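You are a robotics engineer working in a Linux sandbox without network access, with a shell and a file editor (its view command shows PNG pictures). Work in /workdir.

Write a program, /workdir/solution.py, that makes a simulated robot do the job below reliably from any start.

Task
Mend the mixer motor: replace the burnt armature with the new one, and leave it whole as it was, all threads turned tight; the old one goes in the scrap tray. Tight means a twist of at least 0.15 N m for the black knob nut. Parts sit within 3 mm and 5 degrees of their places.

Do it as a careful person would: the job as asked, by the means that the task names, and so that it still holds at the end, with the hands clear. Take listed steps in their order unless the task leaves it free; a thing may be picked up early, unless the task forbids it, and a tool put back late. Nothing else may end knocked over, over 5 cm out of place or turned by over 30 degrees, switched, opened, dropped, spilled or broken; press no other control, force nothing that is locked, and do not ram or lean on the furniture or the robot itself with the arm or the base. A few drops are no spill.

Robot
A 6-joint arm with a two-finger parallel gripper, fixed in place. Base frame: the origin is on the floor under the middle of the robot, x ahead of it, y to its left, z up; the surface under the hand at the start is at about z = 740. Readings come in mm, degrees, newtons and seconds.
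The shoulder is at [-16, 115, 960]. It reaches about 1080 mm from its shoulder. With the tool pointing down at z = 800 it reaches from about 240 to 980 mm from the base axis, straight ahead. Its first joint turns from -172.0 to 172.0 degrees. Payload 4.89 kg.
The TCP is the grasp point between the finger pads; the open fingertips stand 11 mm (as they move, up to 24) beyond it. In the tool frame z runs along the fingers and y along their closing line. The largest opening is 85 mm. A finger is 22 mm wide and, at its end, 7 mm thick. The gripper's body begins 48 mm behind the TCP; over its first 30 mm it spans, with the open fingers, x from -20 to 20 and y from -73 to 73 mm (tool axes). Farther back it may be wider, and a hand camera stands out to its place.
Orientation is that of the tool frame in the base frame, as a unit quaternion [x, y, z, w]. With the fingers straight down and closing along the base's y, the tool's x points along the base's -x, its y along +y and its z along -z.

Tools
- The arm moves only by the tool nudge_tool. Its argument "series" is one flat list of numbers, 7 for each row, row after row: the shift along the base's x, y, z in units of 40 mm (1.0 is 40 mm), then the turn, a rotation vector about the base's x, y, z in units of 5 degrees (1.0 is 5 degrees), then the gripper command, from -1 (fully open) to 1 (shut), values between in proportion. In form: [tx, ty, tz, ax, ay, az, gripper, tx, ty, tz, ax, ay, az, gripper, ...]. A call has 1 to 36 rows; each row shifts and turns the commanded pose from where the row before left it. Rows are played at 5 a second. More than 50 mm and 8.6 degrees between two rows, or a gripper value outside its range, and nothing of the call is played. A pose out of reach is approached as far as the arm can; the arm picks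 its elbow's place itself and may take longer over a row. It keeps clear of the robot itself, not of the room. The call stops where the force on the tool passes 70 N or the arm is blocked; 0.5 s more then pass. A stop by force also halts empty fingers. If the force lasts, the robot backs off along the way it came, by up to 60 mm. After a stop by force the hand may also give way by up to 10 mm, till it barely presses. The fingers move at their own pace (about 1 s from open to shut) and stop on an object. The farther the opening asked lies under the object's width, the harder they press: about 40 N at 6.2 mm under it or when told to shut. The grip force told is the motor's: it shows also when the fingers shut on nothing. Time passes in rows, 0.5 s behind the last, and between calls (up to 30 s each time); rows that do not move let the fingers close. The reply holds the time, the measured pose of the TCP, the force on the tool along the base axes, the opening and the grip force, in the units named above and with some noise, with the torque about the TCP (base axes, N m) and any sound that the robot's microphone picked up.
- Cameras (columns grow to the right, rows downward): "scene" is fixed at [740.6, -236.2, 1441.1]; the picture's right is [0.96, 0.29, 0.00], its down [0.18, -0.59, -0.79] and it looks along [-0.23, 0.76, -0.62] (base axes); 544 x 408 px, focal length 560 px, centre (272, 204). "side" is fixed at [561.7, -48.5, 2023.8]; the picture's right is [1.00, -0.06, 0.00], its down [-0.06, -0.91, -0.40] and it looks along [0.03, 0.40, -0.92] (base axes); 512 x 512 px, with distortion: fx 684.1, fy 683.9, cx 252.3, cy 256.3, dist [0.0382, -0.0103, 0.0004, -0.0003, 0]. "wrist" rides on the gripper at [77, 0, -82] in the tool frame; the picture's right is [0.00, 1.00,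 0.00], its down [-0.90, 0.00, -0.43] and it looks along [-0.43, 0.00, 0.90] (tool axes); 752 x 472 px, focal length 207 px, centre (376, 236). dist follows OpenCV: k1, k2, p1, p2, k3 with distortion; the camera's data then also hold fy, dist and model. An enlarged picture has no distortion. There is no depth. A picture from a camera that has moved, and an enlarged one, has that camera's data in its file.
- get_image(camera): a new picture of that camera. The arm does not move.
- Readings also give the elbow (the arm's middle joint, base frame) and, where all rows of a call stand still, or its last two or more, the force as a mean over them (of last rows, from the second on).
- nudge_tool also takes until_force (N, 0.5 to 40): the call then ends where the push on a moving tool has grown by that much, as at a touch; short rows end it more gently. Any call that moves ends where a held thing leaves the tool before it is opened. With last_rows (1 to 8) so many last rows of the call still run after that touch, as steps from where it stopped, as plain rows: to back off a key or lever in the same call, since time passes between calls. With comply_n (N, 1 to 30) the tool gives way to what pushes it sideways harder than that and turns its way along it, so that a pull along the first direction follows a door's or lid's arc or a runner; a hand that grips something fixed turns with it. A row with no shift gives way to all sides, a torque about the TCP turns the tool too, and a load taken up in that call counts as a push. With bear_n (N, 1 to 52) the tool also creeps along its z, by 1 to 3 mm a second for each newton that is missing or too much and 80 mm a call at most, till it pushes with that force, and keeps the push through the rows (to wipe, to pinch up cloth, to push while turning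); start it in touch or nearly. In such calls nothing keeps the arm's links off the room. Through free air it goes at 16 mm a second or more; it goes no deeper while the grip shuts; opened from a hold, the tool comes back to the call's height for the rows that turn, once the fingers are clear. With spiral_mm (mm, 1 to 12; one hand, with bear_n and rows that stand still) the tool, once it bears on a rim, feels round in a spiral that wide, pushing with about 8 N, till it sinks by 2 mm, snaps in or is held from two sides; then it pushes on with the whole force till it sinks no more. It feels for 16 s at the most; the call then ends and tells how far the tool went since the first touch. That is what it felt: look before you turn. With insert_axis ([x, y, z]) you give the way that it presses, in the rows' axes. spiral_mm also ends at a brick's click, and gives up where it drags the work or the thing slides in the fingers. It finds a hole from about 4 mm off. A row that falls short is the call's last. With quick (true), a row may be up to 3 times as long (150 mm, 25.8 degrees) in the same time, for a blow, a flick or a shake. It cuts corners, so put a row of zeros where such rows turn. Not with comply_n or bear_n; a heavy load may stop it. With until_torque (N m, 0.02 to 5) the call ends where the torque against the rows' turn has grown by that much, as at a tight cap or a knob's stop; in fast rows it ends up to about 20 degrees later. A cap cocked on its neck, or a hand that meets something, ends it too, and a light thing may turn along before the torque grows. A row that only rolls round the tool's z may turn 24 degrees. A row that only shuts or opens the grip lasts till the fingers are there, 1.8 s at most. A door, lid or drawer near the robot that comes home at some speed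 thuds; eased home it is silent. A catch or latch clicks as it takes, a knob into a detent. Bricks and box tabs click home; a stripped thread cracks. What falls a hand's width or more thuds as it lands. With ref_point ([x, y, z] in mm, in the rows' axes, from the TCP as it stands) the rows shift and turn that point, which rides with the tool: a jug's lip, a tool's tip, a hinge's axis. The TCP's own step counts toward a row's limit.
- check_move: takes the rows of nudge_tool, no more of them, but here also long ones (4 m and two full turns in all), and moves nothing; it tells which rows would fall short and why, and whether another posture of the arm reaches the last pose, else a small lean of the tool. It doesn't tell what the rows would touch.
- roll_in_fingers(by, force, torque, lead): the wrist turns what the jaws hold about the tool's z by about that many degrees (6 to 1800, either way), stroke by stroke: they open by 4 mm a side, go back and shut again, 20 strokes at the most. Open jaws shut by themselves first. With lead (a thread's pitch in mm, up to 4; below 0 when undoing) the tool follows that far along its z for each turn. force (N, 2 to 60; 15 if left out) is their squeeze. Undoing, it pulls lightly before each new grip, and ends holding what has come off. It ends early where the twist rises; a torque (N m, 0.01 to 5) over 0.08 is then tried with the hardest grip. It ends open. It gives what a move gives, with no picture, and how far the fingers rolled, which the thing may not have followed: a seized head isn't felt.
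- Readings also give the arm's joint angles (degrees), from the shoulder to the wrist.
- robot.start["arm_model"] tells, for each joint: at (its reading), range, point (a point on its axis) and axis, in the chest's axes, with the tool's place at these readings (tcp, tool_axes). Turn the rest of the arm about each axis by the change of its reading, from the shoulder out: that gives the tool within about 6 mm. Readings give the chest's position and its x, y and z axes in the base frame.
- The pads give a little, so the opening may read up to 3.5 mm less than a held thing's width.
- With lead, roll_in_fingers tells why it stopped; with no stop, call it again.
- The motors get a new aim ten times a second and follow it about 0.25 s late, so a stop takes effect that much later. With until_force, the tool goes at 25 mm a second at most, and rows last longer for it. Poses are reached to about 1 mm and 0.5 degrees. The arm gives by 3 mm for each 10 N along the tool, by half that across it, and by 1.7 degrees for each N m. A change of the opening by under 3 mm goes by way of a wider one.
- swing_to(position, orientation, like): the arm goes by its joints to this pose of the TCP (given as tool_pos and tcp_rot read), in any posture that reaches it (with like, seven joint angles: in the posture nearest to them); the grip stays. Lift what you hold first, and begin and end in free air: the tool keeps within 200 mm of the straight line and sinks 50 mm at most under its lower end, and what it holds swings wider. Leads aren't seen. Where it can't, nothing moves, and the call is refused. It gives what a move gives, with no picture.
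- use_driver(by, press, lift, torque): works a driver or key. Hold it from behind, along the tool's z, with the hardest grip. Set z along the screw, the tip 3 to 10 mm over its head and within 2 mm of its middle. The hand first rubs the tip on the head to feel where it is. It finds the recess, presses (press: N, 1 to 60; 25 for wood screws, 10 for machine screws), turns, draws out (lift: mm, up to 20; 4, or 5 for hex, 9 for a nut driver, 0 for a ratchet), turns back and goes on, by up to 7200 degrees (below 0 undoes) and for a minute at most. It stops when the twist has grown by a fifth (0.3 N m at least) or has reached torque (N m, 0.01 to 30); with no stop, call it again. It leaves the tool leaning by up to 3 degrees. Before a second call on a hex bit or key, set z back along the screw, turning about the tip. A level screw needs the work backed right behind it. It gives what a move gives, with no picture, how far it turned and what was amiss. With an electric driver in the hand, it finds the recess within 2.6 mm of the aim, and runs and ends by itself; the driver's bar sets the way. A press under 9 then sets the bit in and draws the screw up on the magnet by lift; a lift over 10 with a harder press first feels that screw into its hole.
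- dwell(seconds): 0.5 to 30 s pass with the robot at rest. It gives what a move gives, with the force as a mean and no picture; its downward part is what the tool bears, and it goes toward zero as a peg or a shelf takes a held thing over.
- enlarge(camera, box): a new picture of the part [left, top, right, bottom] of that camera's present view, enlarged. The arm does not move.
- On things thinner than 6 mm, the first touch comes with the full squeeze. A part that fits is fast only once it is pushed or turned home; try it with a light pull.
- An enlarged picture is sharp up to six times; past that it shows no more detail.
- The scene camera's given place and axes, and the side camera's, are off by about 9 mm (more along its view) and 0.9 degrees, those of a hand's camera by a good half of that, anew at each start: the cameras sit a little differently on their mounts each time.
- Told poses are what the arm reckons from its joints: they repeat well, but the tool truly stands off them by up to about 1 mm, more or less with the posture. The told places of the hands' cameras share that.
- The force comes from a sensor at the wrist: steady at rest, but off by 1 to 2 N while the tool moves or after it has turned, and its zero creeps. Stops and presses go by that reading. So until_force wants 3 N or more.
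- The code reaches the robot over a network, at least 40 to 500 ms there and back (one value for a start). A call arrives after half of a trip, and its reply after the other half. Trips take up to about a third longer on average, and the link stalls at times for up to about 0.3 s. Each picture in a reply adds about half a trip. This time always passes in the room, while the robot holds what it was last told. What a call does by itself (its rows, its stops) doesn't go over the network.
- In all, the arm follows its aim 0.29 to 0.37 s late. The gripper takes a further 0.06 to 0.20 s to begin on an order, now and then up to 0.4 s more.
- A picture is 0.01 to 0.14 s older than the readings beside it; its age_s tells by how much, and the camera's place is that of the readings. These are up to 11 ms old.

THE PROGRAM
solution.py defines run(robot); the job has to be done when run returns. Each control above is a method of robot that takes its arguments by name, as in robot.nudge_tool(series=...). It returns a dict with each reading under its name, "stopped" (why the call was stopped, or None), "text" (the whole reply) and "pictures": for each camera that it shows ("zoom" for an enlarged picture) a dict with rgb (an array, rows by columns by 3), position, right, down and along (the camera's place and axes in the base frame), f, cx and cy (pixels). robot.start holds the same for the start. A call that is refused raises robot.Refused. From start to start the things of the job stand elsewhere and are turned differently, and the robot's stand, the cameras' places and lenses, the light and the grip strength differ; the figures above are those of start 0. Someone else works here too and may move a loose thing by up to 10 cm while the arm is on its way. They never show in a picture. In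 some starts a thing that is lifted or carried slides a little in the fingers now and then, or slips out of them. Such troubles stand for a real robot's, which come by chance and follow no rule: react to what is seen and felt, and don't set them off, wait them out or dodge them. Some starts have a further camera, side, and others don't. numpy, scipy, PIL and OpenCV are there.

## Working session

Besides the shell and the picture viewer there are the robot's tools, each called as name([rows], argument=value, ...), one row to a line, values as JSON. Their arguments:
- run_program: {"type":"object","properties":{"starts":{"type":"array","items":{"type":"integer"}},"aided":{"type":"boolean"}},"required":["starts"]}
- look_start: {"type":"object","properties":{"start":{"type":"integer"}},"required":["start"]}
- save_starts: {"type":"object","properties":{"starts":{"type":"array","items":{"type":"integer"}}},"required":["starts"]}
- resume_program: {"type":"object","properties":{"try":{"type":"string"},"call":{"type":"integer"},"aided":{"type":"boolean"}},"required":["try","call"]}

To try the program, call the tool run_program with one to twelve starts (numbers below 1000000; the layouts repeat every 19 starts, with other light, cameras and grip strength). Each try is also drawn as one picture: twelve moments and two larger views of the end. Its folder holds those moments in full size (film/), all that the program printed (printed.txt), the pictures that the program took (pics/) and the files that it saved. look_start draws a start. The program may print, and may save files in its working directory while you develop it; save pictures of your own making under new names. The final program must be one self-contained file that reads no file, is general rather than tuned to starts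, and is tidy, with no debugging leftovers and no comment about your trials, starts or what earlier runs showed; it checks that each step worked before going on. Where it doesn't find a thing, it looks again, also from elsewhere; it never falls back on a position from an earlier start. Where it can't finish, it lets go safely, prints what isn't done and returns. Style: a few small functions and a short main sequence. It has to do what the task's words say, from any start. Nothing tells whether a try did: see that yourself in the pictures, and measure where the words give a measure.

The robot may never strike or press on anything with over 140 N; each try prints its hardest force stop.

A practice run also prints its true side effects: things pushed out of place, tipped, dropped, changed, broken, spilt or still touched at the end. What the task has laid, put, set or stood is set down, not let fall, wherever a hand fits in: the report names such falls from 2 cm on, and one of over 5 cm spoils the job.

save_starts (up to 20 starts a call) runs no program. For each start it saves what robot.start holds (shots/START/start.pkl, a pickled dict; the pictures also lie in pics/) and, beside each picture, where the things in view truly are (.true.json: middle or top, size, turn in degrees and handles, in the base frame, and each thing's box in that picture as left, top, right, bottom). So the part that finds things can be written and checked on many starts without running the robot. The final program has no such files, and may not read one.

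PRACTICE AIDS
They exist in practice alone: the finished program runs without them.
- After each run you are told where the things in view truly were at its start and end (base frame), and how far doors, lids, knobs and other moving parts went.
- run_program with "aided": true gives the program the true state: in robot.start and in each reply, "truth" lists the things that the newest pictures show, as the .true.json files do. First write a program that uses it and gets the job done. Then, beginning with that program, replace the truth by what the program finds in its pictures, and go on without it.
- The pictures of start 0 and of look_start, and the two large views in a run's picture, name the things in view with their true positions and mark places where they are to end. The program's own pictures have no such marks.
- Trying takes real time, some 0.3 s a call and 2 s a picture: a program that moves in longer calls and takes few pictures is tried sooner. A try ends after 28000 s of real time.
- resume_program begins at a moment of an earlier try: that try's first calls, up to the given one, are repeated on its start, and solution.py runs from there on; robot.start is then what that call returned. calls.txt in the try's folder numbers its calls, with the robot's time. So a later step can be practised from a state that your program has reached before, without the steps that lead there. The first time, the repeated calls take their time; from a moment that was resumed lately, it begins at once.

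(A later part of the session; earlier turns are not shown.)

run_program(starts=[116,117,118,119,120,121,122,123,124,125,126,127])

```text
start 116: the program ran to its end; ended at 1129 s after 273 calls; force stops 0; side effects: none; picture: runs/037_start116/film.png
truly, at the start (base frame, mm): new armature middle [726.0, 390.0, 803.0], turned -70.0 degrees; bearing bridge middle [503.0, 419.0, 837.0], turned -45.0 degrees; black knob nut middle [475.0, 447.0, 858.0], turned -45.0 degrees; black knob nut middle [532.0, 390.0, 858.0], turned -45.0 degrees; burnt armature middle [503.0, 419.0, 807.0], turned -45.0 degrees; mixer scrap top [524.0, 599.0, 744.0], turned 56.0 degrees; lock nut middle [263.0, 638.0, 747.0], turned -45.0 degrees; thumb nut middle [222.0, 679.0, 752.0], turned -45.0 degrees; canopy middle [348.0, 709.0, 774.0], turned -45.0 degrees; thumb nut middle [182.0, 718.0, 752.0], turned -45.0 degrees; thumb nut middle [143.0, 758.0, 752.0], turned -45.0 degrees; capacitor carrier middle [245.0, 797.0, 748.0], turned -45.0 degrees; mixer motor frame middle [503.0, 419.0, 802.0], turned -45.0 degrees; scrap tray middle [524.0, 599.0, 755.0], turned 56.0 degrees; shaft cap middle [394.0, 818.0, 747.0], turned -45.0 degrees; terminal block middle [348.0, 864.0, 752.0], turned -45.0 degrees
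truly, at the end (base frame, mm): new armature middle [503.0, 419.0, 807.0], turned -105.0 degrees; bearing bridge middle [503.0, 418.0, 837.0], turned -45.0 degrees; black knob nut middle [475.0, 447.0, 858.0], turned 106.0 degrees; black knob nut middle [531.0, 390.0, 858.0], turned 110.0 degrees; burnt armature middle [515.0, 598.0, 763.0], turned -126.0 degrees; mixer scrap top [524.0, 599.0, 744.0], turned 56.0 degrees; mixer motor frame middle [503.0, 419.0, 802.0], turned -45.0 degrees; scrap tray middle [524.0, 599.0, 755.0], turned 56.0 degrees; armature stand middle [726.0, 390.0, 749.0], turned -70.0 degrees; canopy middle [348.0, 709.0, 774.0], turned -45.0 degrees; lock nut middle [263.0, 638.0, 747.0], turned -45.0 degrees; leaflet middle [744.0, 663.0, 873.0], turned -43.0 degrees

start 117: the program ran to its end; ended at 1212 s after 278 calls; force stops 0; side effects: none; picture: runs/037_start117/film.png
truly, at the start (base frame, mm): new armature middle [785.0, 433.0, 803.0], turned -49.0 degrees; bearing bridge middle [539.0, 383.0, 837.0], turned -45.0 degrees; black knob nut middle [510.0, 412.0, 858.0], turned -45.0 degrees; black knob nut middle [567.0, 355.0, 858.0], turned -45.0 degrees; burnt armature middle [539.0, 383.0, 807.0], turned -45.0 degrees; mixer scrap top [667.0, 515.0, 744.0], turned 133.0 degrees; mixer motor frame middle [539.0, 383.0, 802.0], turned -45.0 degrees; lock nut middle [298.0, 603.0, 747.0], turned -45.0 degrees; thumb nut middle [257.0, 644.0, 752.0], turned -45.0 degrees; canopy middle [383.0, 673.0, 774.0], turned -45.0 degrees
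truly, at the end (base frame, mm): new armature middle [538.0, 383.0, 807.0], turned -82.0 degrees; bearing bridge middle [538.0, 383.0, 837.0], turned -45.0 degrees; black knob nut middle [510.0, 412.0, 858.0], turned 104.0 degrees; black knob nut middle [566.0, 355.0, 858.0], turned -84.0 degrees; burnt armature middle [667.0, 512.0, 763.0], turned -47.0 degrees; mixer scrap top [666.0, 515.0, 744.0], turned 133.0 degrees; mixer motor frame middle [538.0, 383.0, 802.0], turned -45.0 degrees; scrap tray middle [666.0, 515.0, 755.0], turned 133.0 degrees; armature stand middle [785.0, 434.0, 749.0], turned -49.0 degrees; canopy middle [383.0, 673.0, 774.0], turned -45.0 degrees; lock nut middle [298.0, 603.0, 747.0], turned -45.0 degrees

start 118: the program ran to its end; ended at 1152 s after 266 calls; force stops 0; side effects: none; picture: runs/037_start118/film.png
truly, at the start (base frame, mm): new armature middle [669.0, 377.0, 803.0], turned -77.0 degrees; bearing bridge middle [468.0, 383.0, 837.0], turned -45.0 degrees; black knob nut middle [440.0, 412.0, 858.0], turned -45.0 degrees; black knob nut middle [496.0, 355.0, 858.0], turned -45.0 degrees; burnt armature middle [468.0, 383.0, 807.0], turned -45.0 degrees; mixer scrap top [498.0, 594.0, 744.0], turned -15.0 degrees
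truly, at the end (base frame, mm): new armature middle [468.0, 383.0, 807.0], turned -109.0 degrees; bearing bridge middle [469.0, 383.0, 837.0], turned -46.0 degrees; black knob nut middle [440.0, 411.0, 858.0], turned 95.0 degrees; black knob nut middle [496.0, 355.0, 858.0], turned 117.0 degrees; burnt armature middle [490.0, 586.0, 763.0], turned -14.0 degrees; mixer scrap top [498.0, 594.0, 744.0], turned -15.0 degrees; mixer motor frame middle [468.0, 383.0, 802.0], turned -45.0 degrees; armature stand middle [669.0, 377.0, 749.0], turned -77.0 degrees; scrap tray middle [498.0, 594.0, 755.0], turned -15.0 degrees; canopy middle [313.0, 673.0, 774.0], turned -45.0 degrees; lock nut middle [228.0, 602.0, 747.0], turned -45.0 degrees

start 119: the program ran to its end; ended at 1141 s after 266 calls; force stops 0; side effects: none; picture: runs/037_start119/film.png
truly, at the start (base frame, mm): new armature middle [745.0, 486.0, 803.0], turned -52.0 degrees; bearing bridge middle [468.0, 454.0, 837.0], turned -45.0 degrees; black knob nut middle [440.0, 482.0, 858.0], turned -45.0 degrees; black knob nut middle [496.0, 426.0, 858.0], turned -45.0 degrees; burnt armature middle [468.0, 454.0, 807.0], turned -45.0 degrees; mixer scrap top [565.0, 569.0, 744.0], turned 8.0 degrees; mixer motor frame middle [468.0, 454.0, 802.0], turned -45.0 degrees; lock nut middle [228.0, 673.0, 747.0], turned -45.0 degrees; canopy middle [313.0, 744.0, 774.0], turned -45.0 degrees
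truly, at the end (base frame, mm): new armature middle [468.0, 454.0, 807.0], turned -93.0 degrees; bearing bridge middle [468.0, 454.0, 837.0], turned -45.0 degrees; black knob nut middle [440.0, 483.0, 858.0], turned 92.0 degrees; black knob nut middle [496.0, 426.0, 858.0], turned 124.0 degrees; burnt armature middle [563.0, 564.0, 763.0], turned 9.0 degrees; mixer scrap top [565.0, 569.0, 744.0], turned 8.0 degrees; mixer motor frame middle [468.0, 454.0, 802.0], turned -45.0 degrees; scrap tray middle [565.0, 569.0, 755.0], turned 8.0 degrees; armature stand middle [745.0, 487.0, 749.0], turned -52.0 degrees; canopy middle [313.0, 744.0, 774.0], turned -45.0 degrees; lock nut middle [228.0, 673.0, 747.0], turned -45.0 degrees

start 120: the program ran to its end; ended at 1254 s after 271 calls; force stops 0; side effects: none; picture: runs/037_start120/film.png
truly, at the start (base frame, mm): new armature middle [824.0, 438.0, 803.0], turned -48.0 degrees; bearing bridge middle [574.0, 419.0, 837.0], turned -45.0 degrees; black knob nut middle [546.0, 447.0, 858.0], turned -45.0 degrees; black knob nut middle [602.0, 390.0, 858.0], turned -45.0 degrees; burnt armature middle [574.0, 419.0, 807.0], turned -45.0 degrees; mixer scrap top [617.0, 595.0, 744.0], turned 34.0 degrees; mixer motor frame middle [574.0, 419.0, 802.0], turned -45.0 degrees
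truly, at the end (base frame, mm): new armature middle [574.0, 418.0, 807.0], turned -79.0 degrees; bearing bridge middle [574.0, 418.0, 837.0], turned -45.0 degrees; black knob nut middle [545.0, 447.0, 858.0], turned 107.0 degrees; black knob nut middle [602.0, 390.0, 858.0], turned 105.0 degrees; burnt armature middle [626.0, 591.0, 763.0], turned -148.0 degrees; mixer scrap top [617.0, 595.0, 744.0], turned 34.0 degrees; mixer motor frame middle [574.0, 418.0, 802.0], turned -45.0 degrees; scrap tray middle [617.0, 595.0, 755.0], turned 34.0 degrees; armature stand middle [824.0, 438.0, 749.0], turned -48.0 degrees; canopy middle [419.0, 709.0, 774.0], turned -45.0 degrees; lock nut middle [334.0, 638.0, 747.0], turned -45.0 degrees

start 121: the program ran to its end; ended at 1270 s after 267 calls; force stops 0; side effects: none; picture: runs/037_start121/film.png
truly, at the start (base frame, mm): new armature middle [823.0, 426.0, 803.0], turned -44.0 degrees; bearing bridge middle [574.0, 419.0, 837.0], turned -45.0 degrees; black knob nut middle [546.0, 447.0, 858.0], turned -45.0 degrees; black knob nut middle [602.0, 390.0, 858.0], turned -45.0 degrees; burnt armature middle [574.0, 419.0, 807.0], turned -45.0 degrees; mixer scrap top [651.0, 551.0, 744.0], turned 80.0 degrees; thumb nut middle [253.0, 718.0, 752.0], turned -45.0 degrees; thumb nut middle [214.0, 758.0, 752.0], turned -45.0 degrees; thumb nut middle [293.0, 679.0, 752.0], turned -45.0 degrees; lock nut middle [334.0, 638.0, 747.0], turned -45.0 degrees; capacitor carrier middle [316.0, 797.0, 748.0], turned -45.0 degrees; canopy middle [419.0, 709.0, 774.0], turned -45.0 degrees; bottom cover middle [192.0, 927.0, 771.0], turned -45.0 degrees
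truly, at the end (base frame, mm): new armature middle [574.0, 418.0, 807.0], turned -73.0 degrees; bearing bridge middle [574.0, 418.0, 837.0], turned -45.0 degrees; black knob nut middle [545.0, 447.0, 858.0], turned 102.0 degrees; black knob nut middle [602.0, 390.0, 858.0], turned -77.0 degrees; burnt armature middle [648.0, 556.0, 763.0], turned -98.0 degrees; mixer scrap top [652.0, 551.0, 744.0], turned 80.0 degrees; mixer motor frame middle [574.0, 418.0, 802.0], turned -45.0 degrees; scrap tray middle [652.0, 551.0, 755.0], turned 80.0 degrees; armature stand middle [823.0, 426.0, 749.0], turned -44.0 degrees; canopy middle [419.0, 709.0, 774.0], turned -45.0 degrees; lock nut middle [334.0, 638.0, 747.0], turned -45.0 degrees

start 122: the program ran to its end; ended at 1243 s after 260 calls; force stops 0; side effects: none; picture: runs/037_start122/film.png
truly, at the start (base frame, mm): new armature middle [784.0, 617.0, 803.0], turned -46.0 degrees; bearing bridge middle [503.0, 560.0, 837.0], turned -45.0 degrees; black knob nut middle [475.0, 588.0, 858.0], turned -45.0 degrees; black knob nut middle [532.0, 532.0, 858.0], turned -45.0 degrees; burnt armature middle [503.0, 560.0, 807.0], turned -45.0 degrees; mixer scrap top [446.0, 729.0, 744.0], turned 116.0 degrees
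truly, at the end (base frame, mm): new armature middle [503.0, 560.0, 807.0], turned -110.0 degrees; bearing bridge middle [504.0, 560.0, 837.0], turned -45.0 degrees; black knob nut middle [474.0, 588.0, 858.0], turned -170.0 degrees; black knob nut middle [531.0, 532.0, 858.0], turned 103.0 degrees; burnt armature middle [444.0, 720.0, 763.0], turned -66.0 degrees; mixer scrap top [446.0, 729.0, 744.0], turned 116.0 degrees; mixer motor frame middle [503.0, 560.0, 802.0], turned -45.0 degrees; scrap tray middle [446.0, 729.0, 755.0], turned 116.0 degrees; armature stand middle [784.0, 617.0, 749.0], turned -46.0 degrees; canopy middle [348.0, 850.0, 774.0], turned -45.0 degrees; lock nut middle [263.0, 779.0, 747.0], turned -45.0 degrees

start 123: the program ran to its end; ended at 1246 s after 269 calls; force stops 0; side effects: none; picture: runs/037_start123/film.png
truly, at the start (base frame, mm): new armature middle [710.0, 444.0, 803.0], turned -37.0 degrees; bearing bridge middle [574.0, 490.0, 837.0], turned -45.0 degrees; black knob nut middle [546.0, 518.0, 858.0], turned -45.0 degrees; black knob nut middle [602.0, 461.0, 858.0], turned -45.0 degrees; burnt armature middle [574.0, 490.0, 807.0], turned -45.0 degrees; mixer scrap top [593.0, 631.0, 744.0], turned -124.0 degrees; mixer motor frame middle [574.0, 490.0, 802.0], turned -45.0 degrees; lock nut middle [333.0, 709.0, 747.0], turned -45.0 degrees
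truly, at the end (base frame, mm): new armature middle [574.0, 490.0, 807.0], turned -81.0 degrees; bearing bridge middle [574.0, 489.0, 837.0], turned -45.0 degrees; black knob nut middle [546.0, 518.0, 858.0], turned 97.0 degrees; black knob nut middle [602.0, 461.0, 858.0], turned 117.0 degrees; burnt armature middle [595.0, 637.0, 763.0], turned -123.0 degrees; mixer scrap top [593.0, 631.0, 744.0], turned -124.0 degrees; mixer motor frame middle [574.0, 489.0, 802.0], turned -45.0 degrees; armature stand middle [710.0, 444.0, 749.0], turned -37.0 degrees; scrap tray middle [593.0, 631.0, 755.0], turned -124.0 degrees; canopy middle [418.0, 779.0, 774.0], turned -45.0 degrees; lock nut middle [333.0, 709.0, 747.0], turned -45.0 degrees; leaflet middle [770.0, 782.0, 873.0], turned -35.0 degrees

start 124: the program ran to its end; ended at 1253 s after 264 calls; force stops 0; side effects: none; picture: runs/037_start124/film.png
truly, at the start (base frame, mm): new armature middle [771.0, 429.0, 803.0], turned -58.0 degrees; bearing bridge middle [539.0, 454.0, 837.0], turned -45.0 degrees; black knob nut middle [510.0, 482.0, 858.0], turned -45.0 degrees; black knob nut middle [567.0, 426.0, 858.0], turned -45.0 degrees; burnt armature middle [539.0, 454.0, 807.0], turned -45.0 degrees; mixer scrap top [632.0, 601.0, 744.0], turned 28.0 degrees
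truly, at the end (base frame, mm): new armature middle [539.0, 454.0, 807.0], turned -90.0 degrees; bearing bridge middle [538.0, 453.0, 837.0], turned -45.0 degrees; black knob nut middle [511.0, 483.0, 858.0], turned 105.0 degrees; black knob nut middle [567.0, 426.0, 858.0], turned 89.0 degrees; burnt armature middle [669.0, 588.0, 763.0], turned 28.0 degrees; mixer scrap top [637.0, 597.0, 744.0], turned 27.0 degrees; mixer motor frame middle [539.0, 454.0, 802.0], turned -46.0 degrees; scrap tray middle [637.0, 597.0, 755.0], turned 27.0 degrees; armature stand middle [771.0, 428.0, 749.0], turned -57.0 degrees; canopy middle [383.0, 744.0, 774.0], turned -45.0 degrees; lock nut middle [298.0, 673.0, 747.0], turned -45.0 degrees
Trouble in 'scrap the burnt armature': the burnt armature has slipped out

start 125: the program ran to its end; ended at 1149 s after 269 calls; force stops 0; side effects: none; picture: runs/037_start125/film.png
truly, at the start (base frame, mm): new armature middle [787.0, 470.0, 803.0], turned -31.0 degrees; bearing bridge middle [539.0, 454.0, 837.0], turned -45.0 degrees; black knob nut middle [511.0, 482.0, 858.0], turned -45.0 degrees; black knob nut middle [567.0, 426.0, 858.0], turned -45.0 degrees; burnt armature middle [539.0, 454.0, 807.0], turned -45.0 degrees; mixer scrap top [612.0, 600.0, 744.0], turned -87.0 degrees; mixer motor frame middle [539.0, 454.0, 802.0], turned -45.0 degrees; scrap tray middle [612.0, 600.0, 755.0], turned -87.0 degrees; armature stand middle [787.0, 470.0, 749.0], turned -31.0 degrees
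truly, at the end (base frame, mm): new armature middle [538.0, 454.0, 807.0], turned -64.0 degrees; bearing bridge middle [538.0, 454.0, 837.0], turned -45.0 degrees; black knob nut middle [510.0, 483.0, 858.0], turned 97.0 degrees; black knob nut middle [567.0, 426.0, 858.0], turned 122.0 degrees; burnt armature middle [602.0, 604.0, 763.0], turned -87.0 degrees; mixer scrap top [612.0, 600.0, 744.0], turned -87.0 degrees; mixer motor frame middle [538.0, 454.0, 802.0], turned -45.0 degrees; scrap tray middle [612.0, 600.0, 755.0], turned -87.0 degrees; armature stand middle [787.0, 470.0, 749.0], turned -31.0 degrees; canopy middle [383.0, 744.0, 774.0], turned -45.0 degrees; lock nut middle [298.0, 673.0, 747.0], turned -45.0 degrees

start 126: the program ran to its end; ended at 1207 s after 256 calls; force stops 0; side effects: none; picture: runs/037_start126/film.png
truly, at the start (base frame, mm): new armature middle [730.0, 695.0, 803.0], turned -62.0 degrees; bearing bridge middle [539.0, 595.0, 837.0], turned -45.0 degrees; black knob nut middle [511.0, 624.0, 858.0], turned -45.0 degrees; black knob nut middle [567.0, 567.0, 858.0], turned -45.0 degrees; burnt armature middle [539.0, 595.0, 807.0], turned -45.0 degrees; mixer scrap top [479.0, 763.0, 744.0], turned -68.0 degrees
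truly, at the end (base frame, mm): new armature middle [538.0, 596.0, 807.0], turned -126.0 degrees; bearing bridge middle [539.0, 595.0, 837.0], turned -45.0 degrees; black knob nut middle [510.0, 624.0, 858.0], turned 83.0 degrees; black knob nut middle [567.0, 567.0, 858.0], turned 141.0 degrees; burnt armature middle [472.0, 767.0, 763.0], turned -66.0 degrees; mixer scrap top [479.0, 763.0, 744.0], turned -68.0 degrees; mixer motor frame middle [538.0, 595.0, 802.0], turned -45.0 degrees; scrap tray middle [479.0, 763.0, 755.0], turned -68.0 degrees; armature stand middle [730.0, 695.0, 749.0], turned -62.0 degrees; canopy middle [383.0, 885.0, 774.0], turned -45.0 degrees; lock nut middle [298.0, 815.0, 747.0], turned -45.0 degrees

start 127: the program ran to its end; ended at 1117 s after 276 calls; force stops 0; side effects: none; picture: runs/037_start127/film.png
truly, at the start (base frame, mm): new armature middle [782.0, 490.0, 803.0], turned -24.0 degrees; bearing bridge middle [680.0, 454.0, 837.0], turned -45.0 degrees; black knob nut middle [652.0, 482.0, 858.0], turned -45.0 degrees; black knob nut middle [709.0, 426.0, 858.0], turned -45.0 degrees; burnt armature middle [680.0, 454.0, 807.0], turned -45.0 degrees; mixer scrap top [728.0, 628.0, 744.0], turned -40.0 degrees; mixer motor frame middle [680.0, 454.0, 802.0], turned -45.0 degrees; lock nut middle [440.0, 673.0, 747.0], turned -45.0 degrees; thumb nut middle [399.0, 714.0, 752.0], turned -45.0 degrees; canopy middle [525.0, 744.0, 774.0], turned -45.0 degrees; armature stand middle [782.0, 490.0, 749.0], turned -24.0 degrees
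truly, at the end (base frame, mm): new armature middle [680.0, 454.0, 807.0], turned -58.0 degrees; bearing bridge middle [680.0, 454.0, 837.0], turned -45.0 degrees; black knob nut middle [651.0, 482.0, 858.0], turned 96.0 degrees; black knob nut middle [708.0, 426.0, 858.0], turned 105.0 degrees; burnt armature middle [720.0, 627.0, 763.0], turned -39.0 degrees; mixer scrap top [728.0, 628.0, 744.0], turned -40.0 degrees; mixer motor frame middle [680.0, 454.0, 802.0], turned -45.0 degrees; armature stand middle [782.0, 490.0, 749.0], turned -24.0 degrees; scrap tray middle [728.0, 628.0, 755.0], turned -40.0 degrees; canopy middle [525.0, 744.0, 774.0], turned -45.0 degrees; lock nut middle [440.0, 673.0, 747.0], turned -45.0 degrees
```

View /workdir/runs/037_start124/film.png

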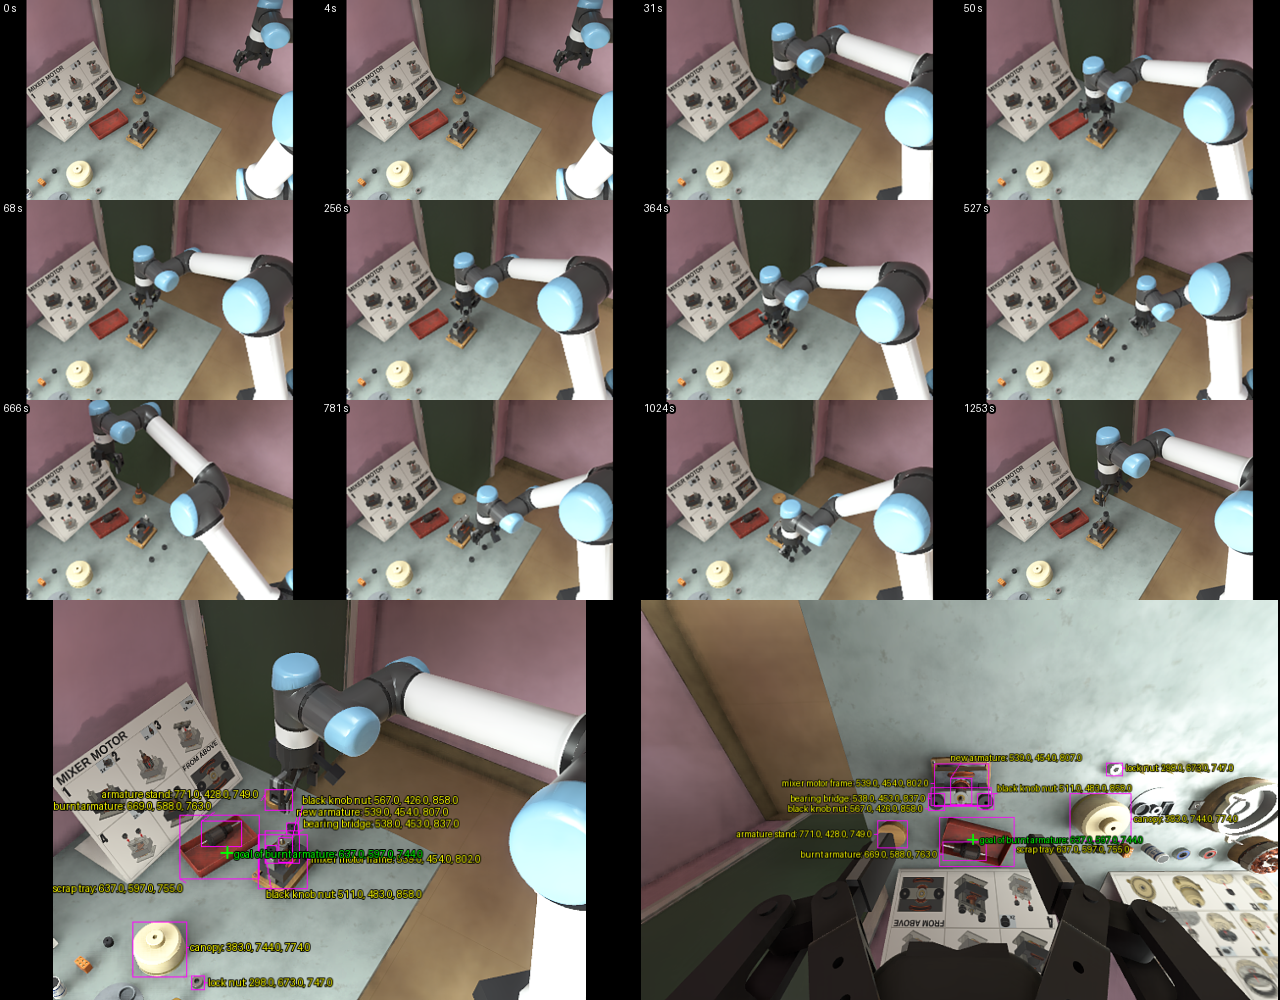

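```bash
cd /workdir && cmp solution.py dev/solution_v6.py && echo "tested file in place"; grep -c "open(\|pickle\|truth" solution.py; grep -H "" runs/035_*/printed.txt runs/037_*/printed.txt | cut -c1-170; awk '$2>520 && $2<720' runs/037_start124/calls.txt | tr '\n' ';'; echo; ls runs/037_start124/pics | grep png | tr '\n' ' '; cat dev/pic.py
```

```text
tested file in place
0
runs/035_start105/printed.txt:Trouble in 'park the knob nut': the knob nut has slipped out
runs/035_start105/printed.txt:Trouble in 'park the bearing bridge': stopped in row 8: the held thing left the tool; the commanded pose is now the measured one
runs/035_start106/printed.txt:Trouble in 'park the knob nut': the knob nut has slipped out
runs/035_start109/printed.txt:Trouble in 'mount the new armature': the new armature has slipped out
runs/035_start112/printed.txt:Trouble in 'mount the bearing bridge': stopped in row 1: the held thing left the tool; the commanded pose is now the measured one
runs/037_start124/printed.txt:Trouble in 'scrap the burnt armature': the burnt armature has slipped out
92 522.8 s nudge_tool;93 523.1 s enlarge;94 525.1 s check_move;95 526.8 s nudge_tool;96 529.1 s nudge_tool;97 530.8 s nudge_tool;98 531.1 s check_move;99 533.0 s nudge_tool;100 533.4 s enlarge;101 535.0 s check_move;102 540.4 s nudge_tool;103 540.7 s enlarge;104 544.4 s check_move;105 548.2 s nudge_tool;106 548.5 s enlarge;107 552.2 s nudge_tool;108 553.4 s nudge_tool;109 556.4 s nudge_tool;110 557.6 s nudge_tool;111 559.4 s nudge_tool;112 562.5 s nudge_tool;113 562.9 s check_move;114 568.7 s nudge_tool;115 569.1 s enlarge;116 576.3 s nudge_tool;117 578.1 s nudge_tool;118 578.5 s check_move;119 582.7 s nudge_tool;120 583.0 s enlarge;121 604.0 s enlarge;122 611.6 s enlarge;123 631.2 s check_move;124 635.0 s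 nudge_tool;125 635.4 s enlarge;126 665.9 s enlarge;127 668.9 s check_move;128 672.8 s nudge_tool;129 673.1 s enlarge;130 676.4 s check_move;131 680.7 s nudge_tool;132 681.1 s enlarge;133 684.6 s nudge_tool;134 687.6 s nudge_tool;135 688.9 s nudge_tool;136 690.1 s nudge_tool;137 691.3 s nudge_tool;138 692.5 s nudge_tool;139 694.2 s nudge_tool;140 696.0 s nudge_tool;141 696.4 s check_move;142 700.8 s nudge_tool;143 702.0 s nudge_tool;144 702.4 s enlarge;145 705.6 s nudge_tool;146 706.9 s nudge_tool;147 710.9 s nudge_tool;148 711.3 s enlarge;149 714.4 s nudge_tool;150 715.7 s nudge_tool;
000_scene.png 000_side.png 000_wrist.png 001_scene.png 002_scene.png 003_scene.png 007_zoom.png 011_zoom.png 015_zoom.png 020_zoom.png 023_zoom.png 027_zoom.png 031_zoom.png 035_zoom.png 039_zoom.png 059_zoom.png 067_zoom.png 070_zoom.png 074_zoom.png 090_zoom.png 097_zoom.png 100_zoom.png 104_zoom.png 113_zoom.png 121_zoom.png 124_zoom.png 127_zoom.png 137_zoom.png 142_zoom.png 143_zoom.png 145_zoom.png 148_zoom.png 149_zoom.png 153_zoom.png 156_zoom.png 169_zoom.png 173_zoom.png 180_zoom.png 183_zoom.png 196_zoom.png 200_zoom.png 206_zoom.png 210_zoom.png 225_zoom.png 231_zoom.png 241_zoom.png 253_zoom.png 256_zoom.png 266_zoom.png 271_zoom.png 280_zoom.png 295_zoom.png """pic.py RUN:call,call ... : the program's own pictures by call number (plain runs)"""
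import sys,glob,cv2,numpy as np
ims=[]
for a in sys.argv[1:]:
    run,ns=a.split(':'); calls=[int(l.split()[0]) for l in open(f'/workdir/runs/{run}/calls.txt') if 'enlarge' in l]
    fs=sorted(glob.glob(f'/workdir/runs/{run}/pics/*_zoom.png'),key=lambda f:int(f.split('/')[-1].split('_')[0])); m=dict(zip(calls,fs))
    if '-' in ns: lo,hi=map(int,ns.split('-')); ns=[c for c in m if lo<=c<=hi]
    else: ns=map(int,ns.split(','))
    for n in ns:
        im=cv2.resize(cv2.imread(m[n]),(376,236),interpolation=cv2.INTER_AREA); cv2.putText(im,f'{run[9:]}:{n}',(4,16),0,.5,(0,255,255),1); ims.append(im)
    print(run,len(calls),len(fs))
ims+=[ims[0]*0]*(-len(ims)%4); cv2.imwrite('/tmp/b.png',np.vstack([np.hstack(ims[i:i+4]) for i in range(0,len(ims),4)]))
```

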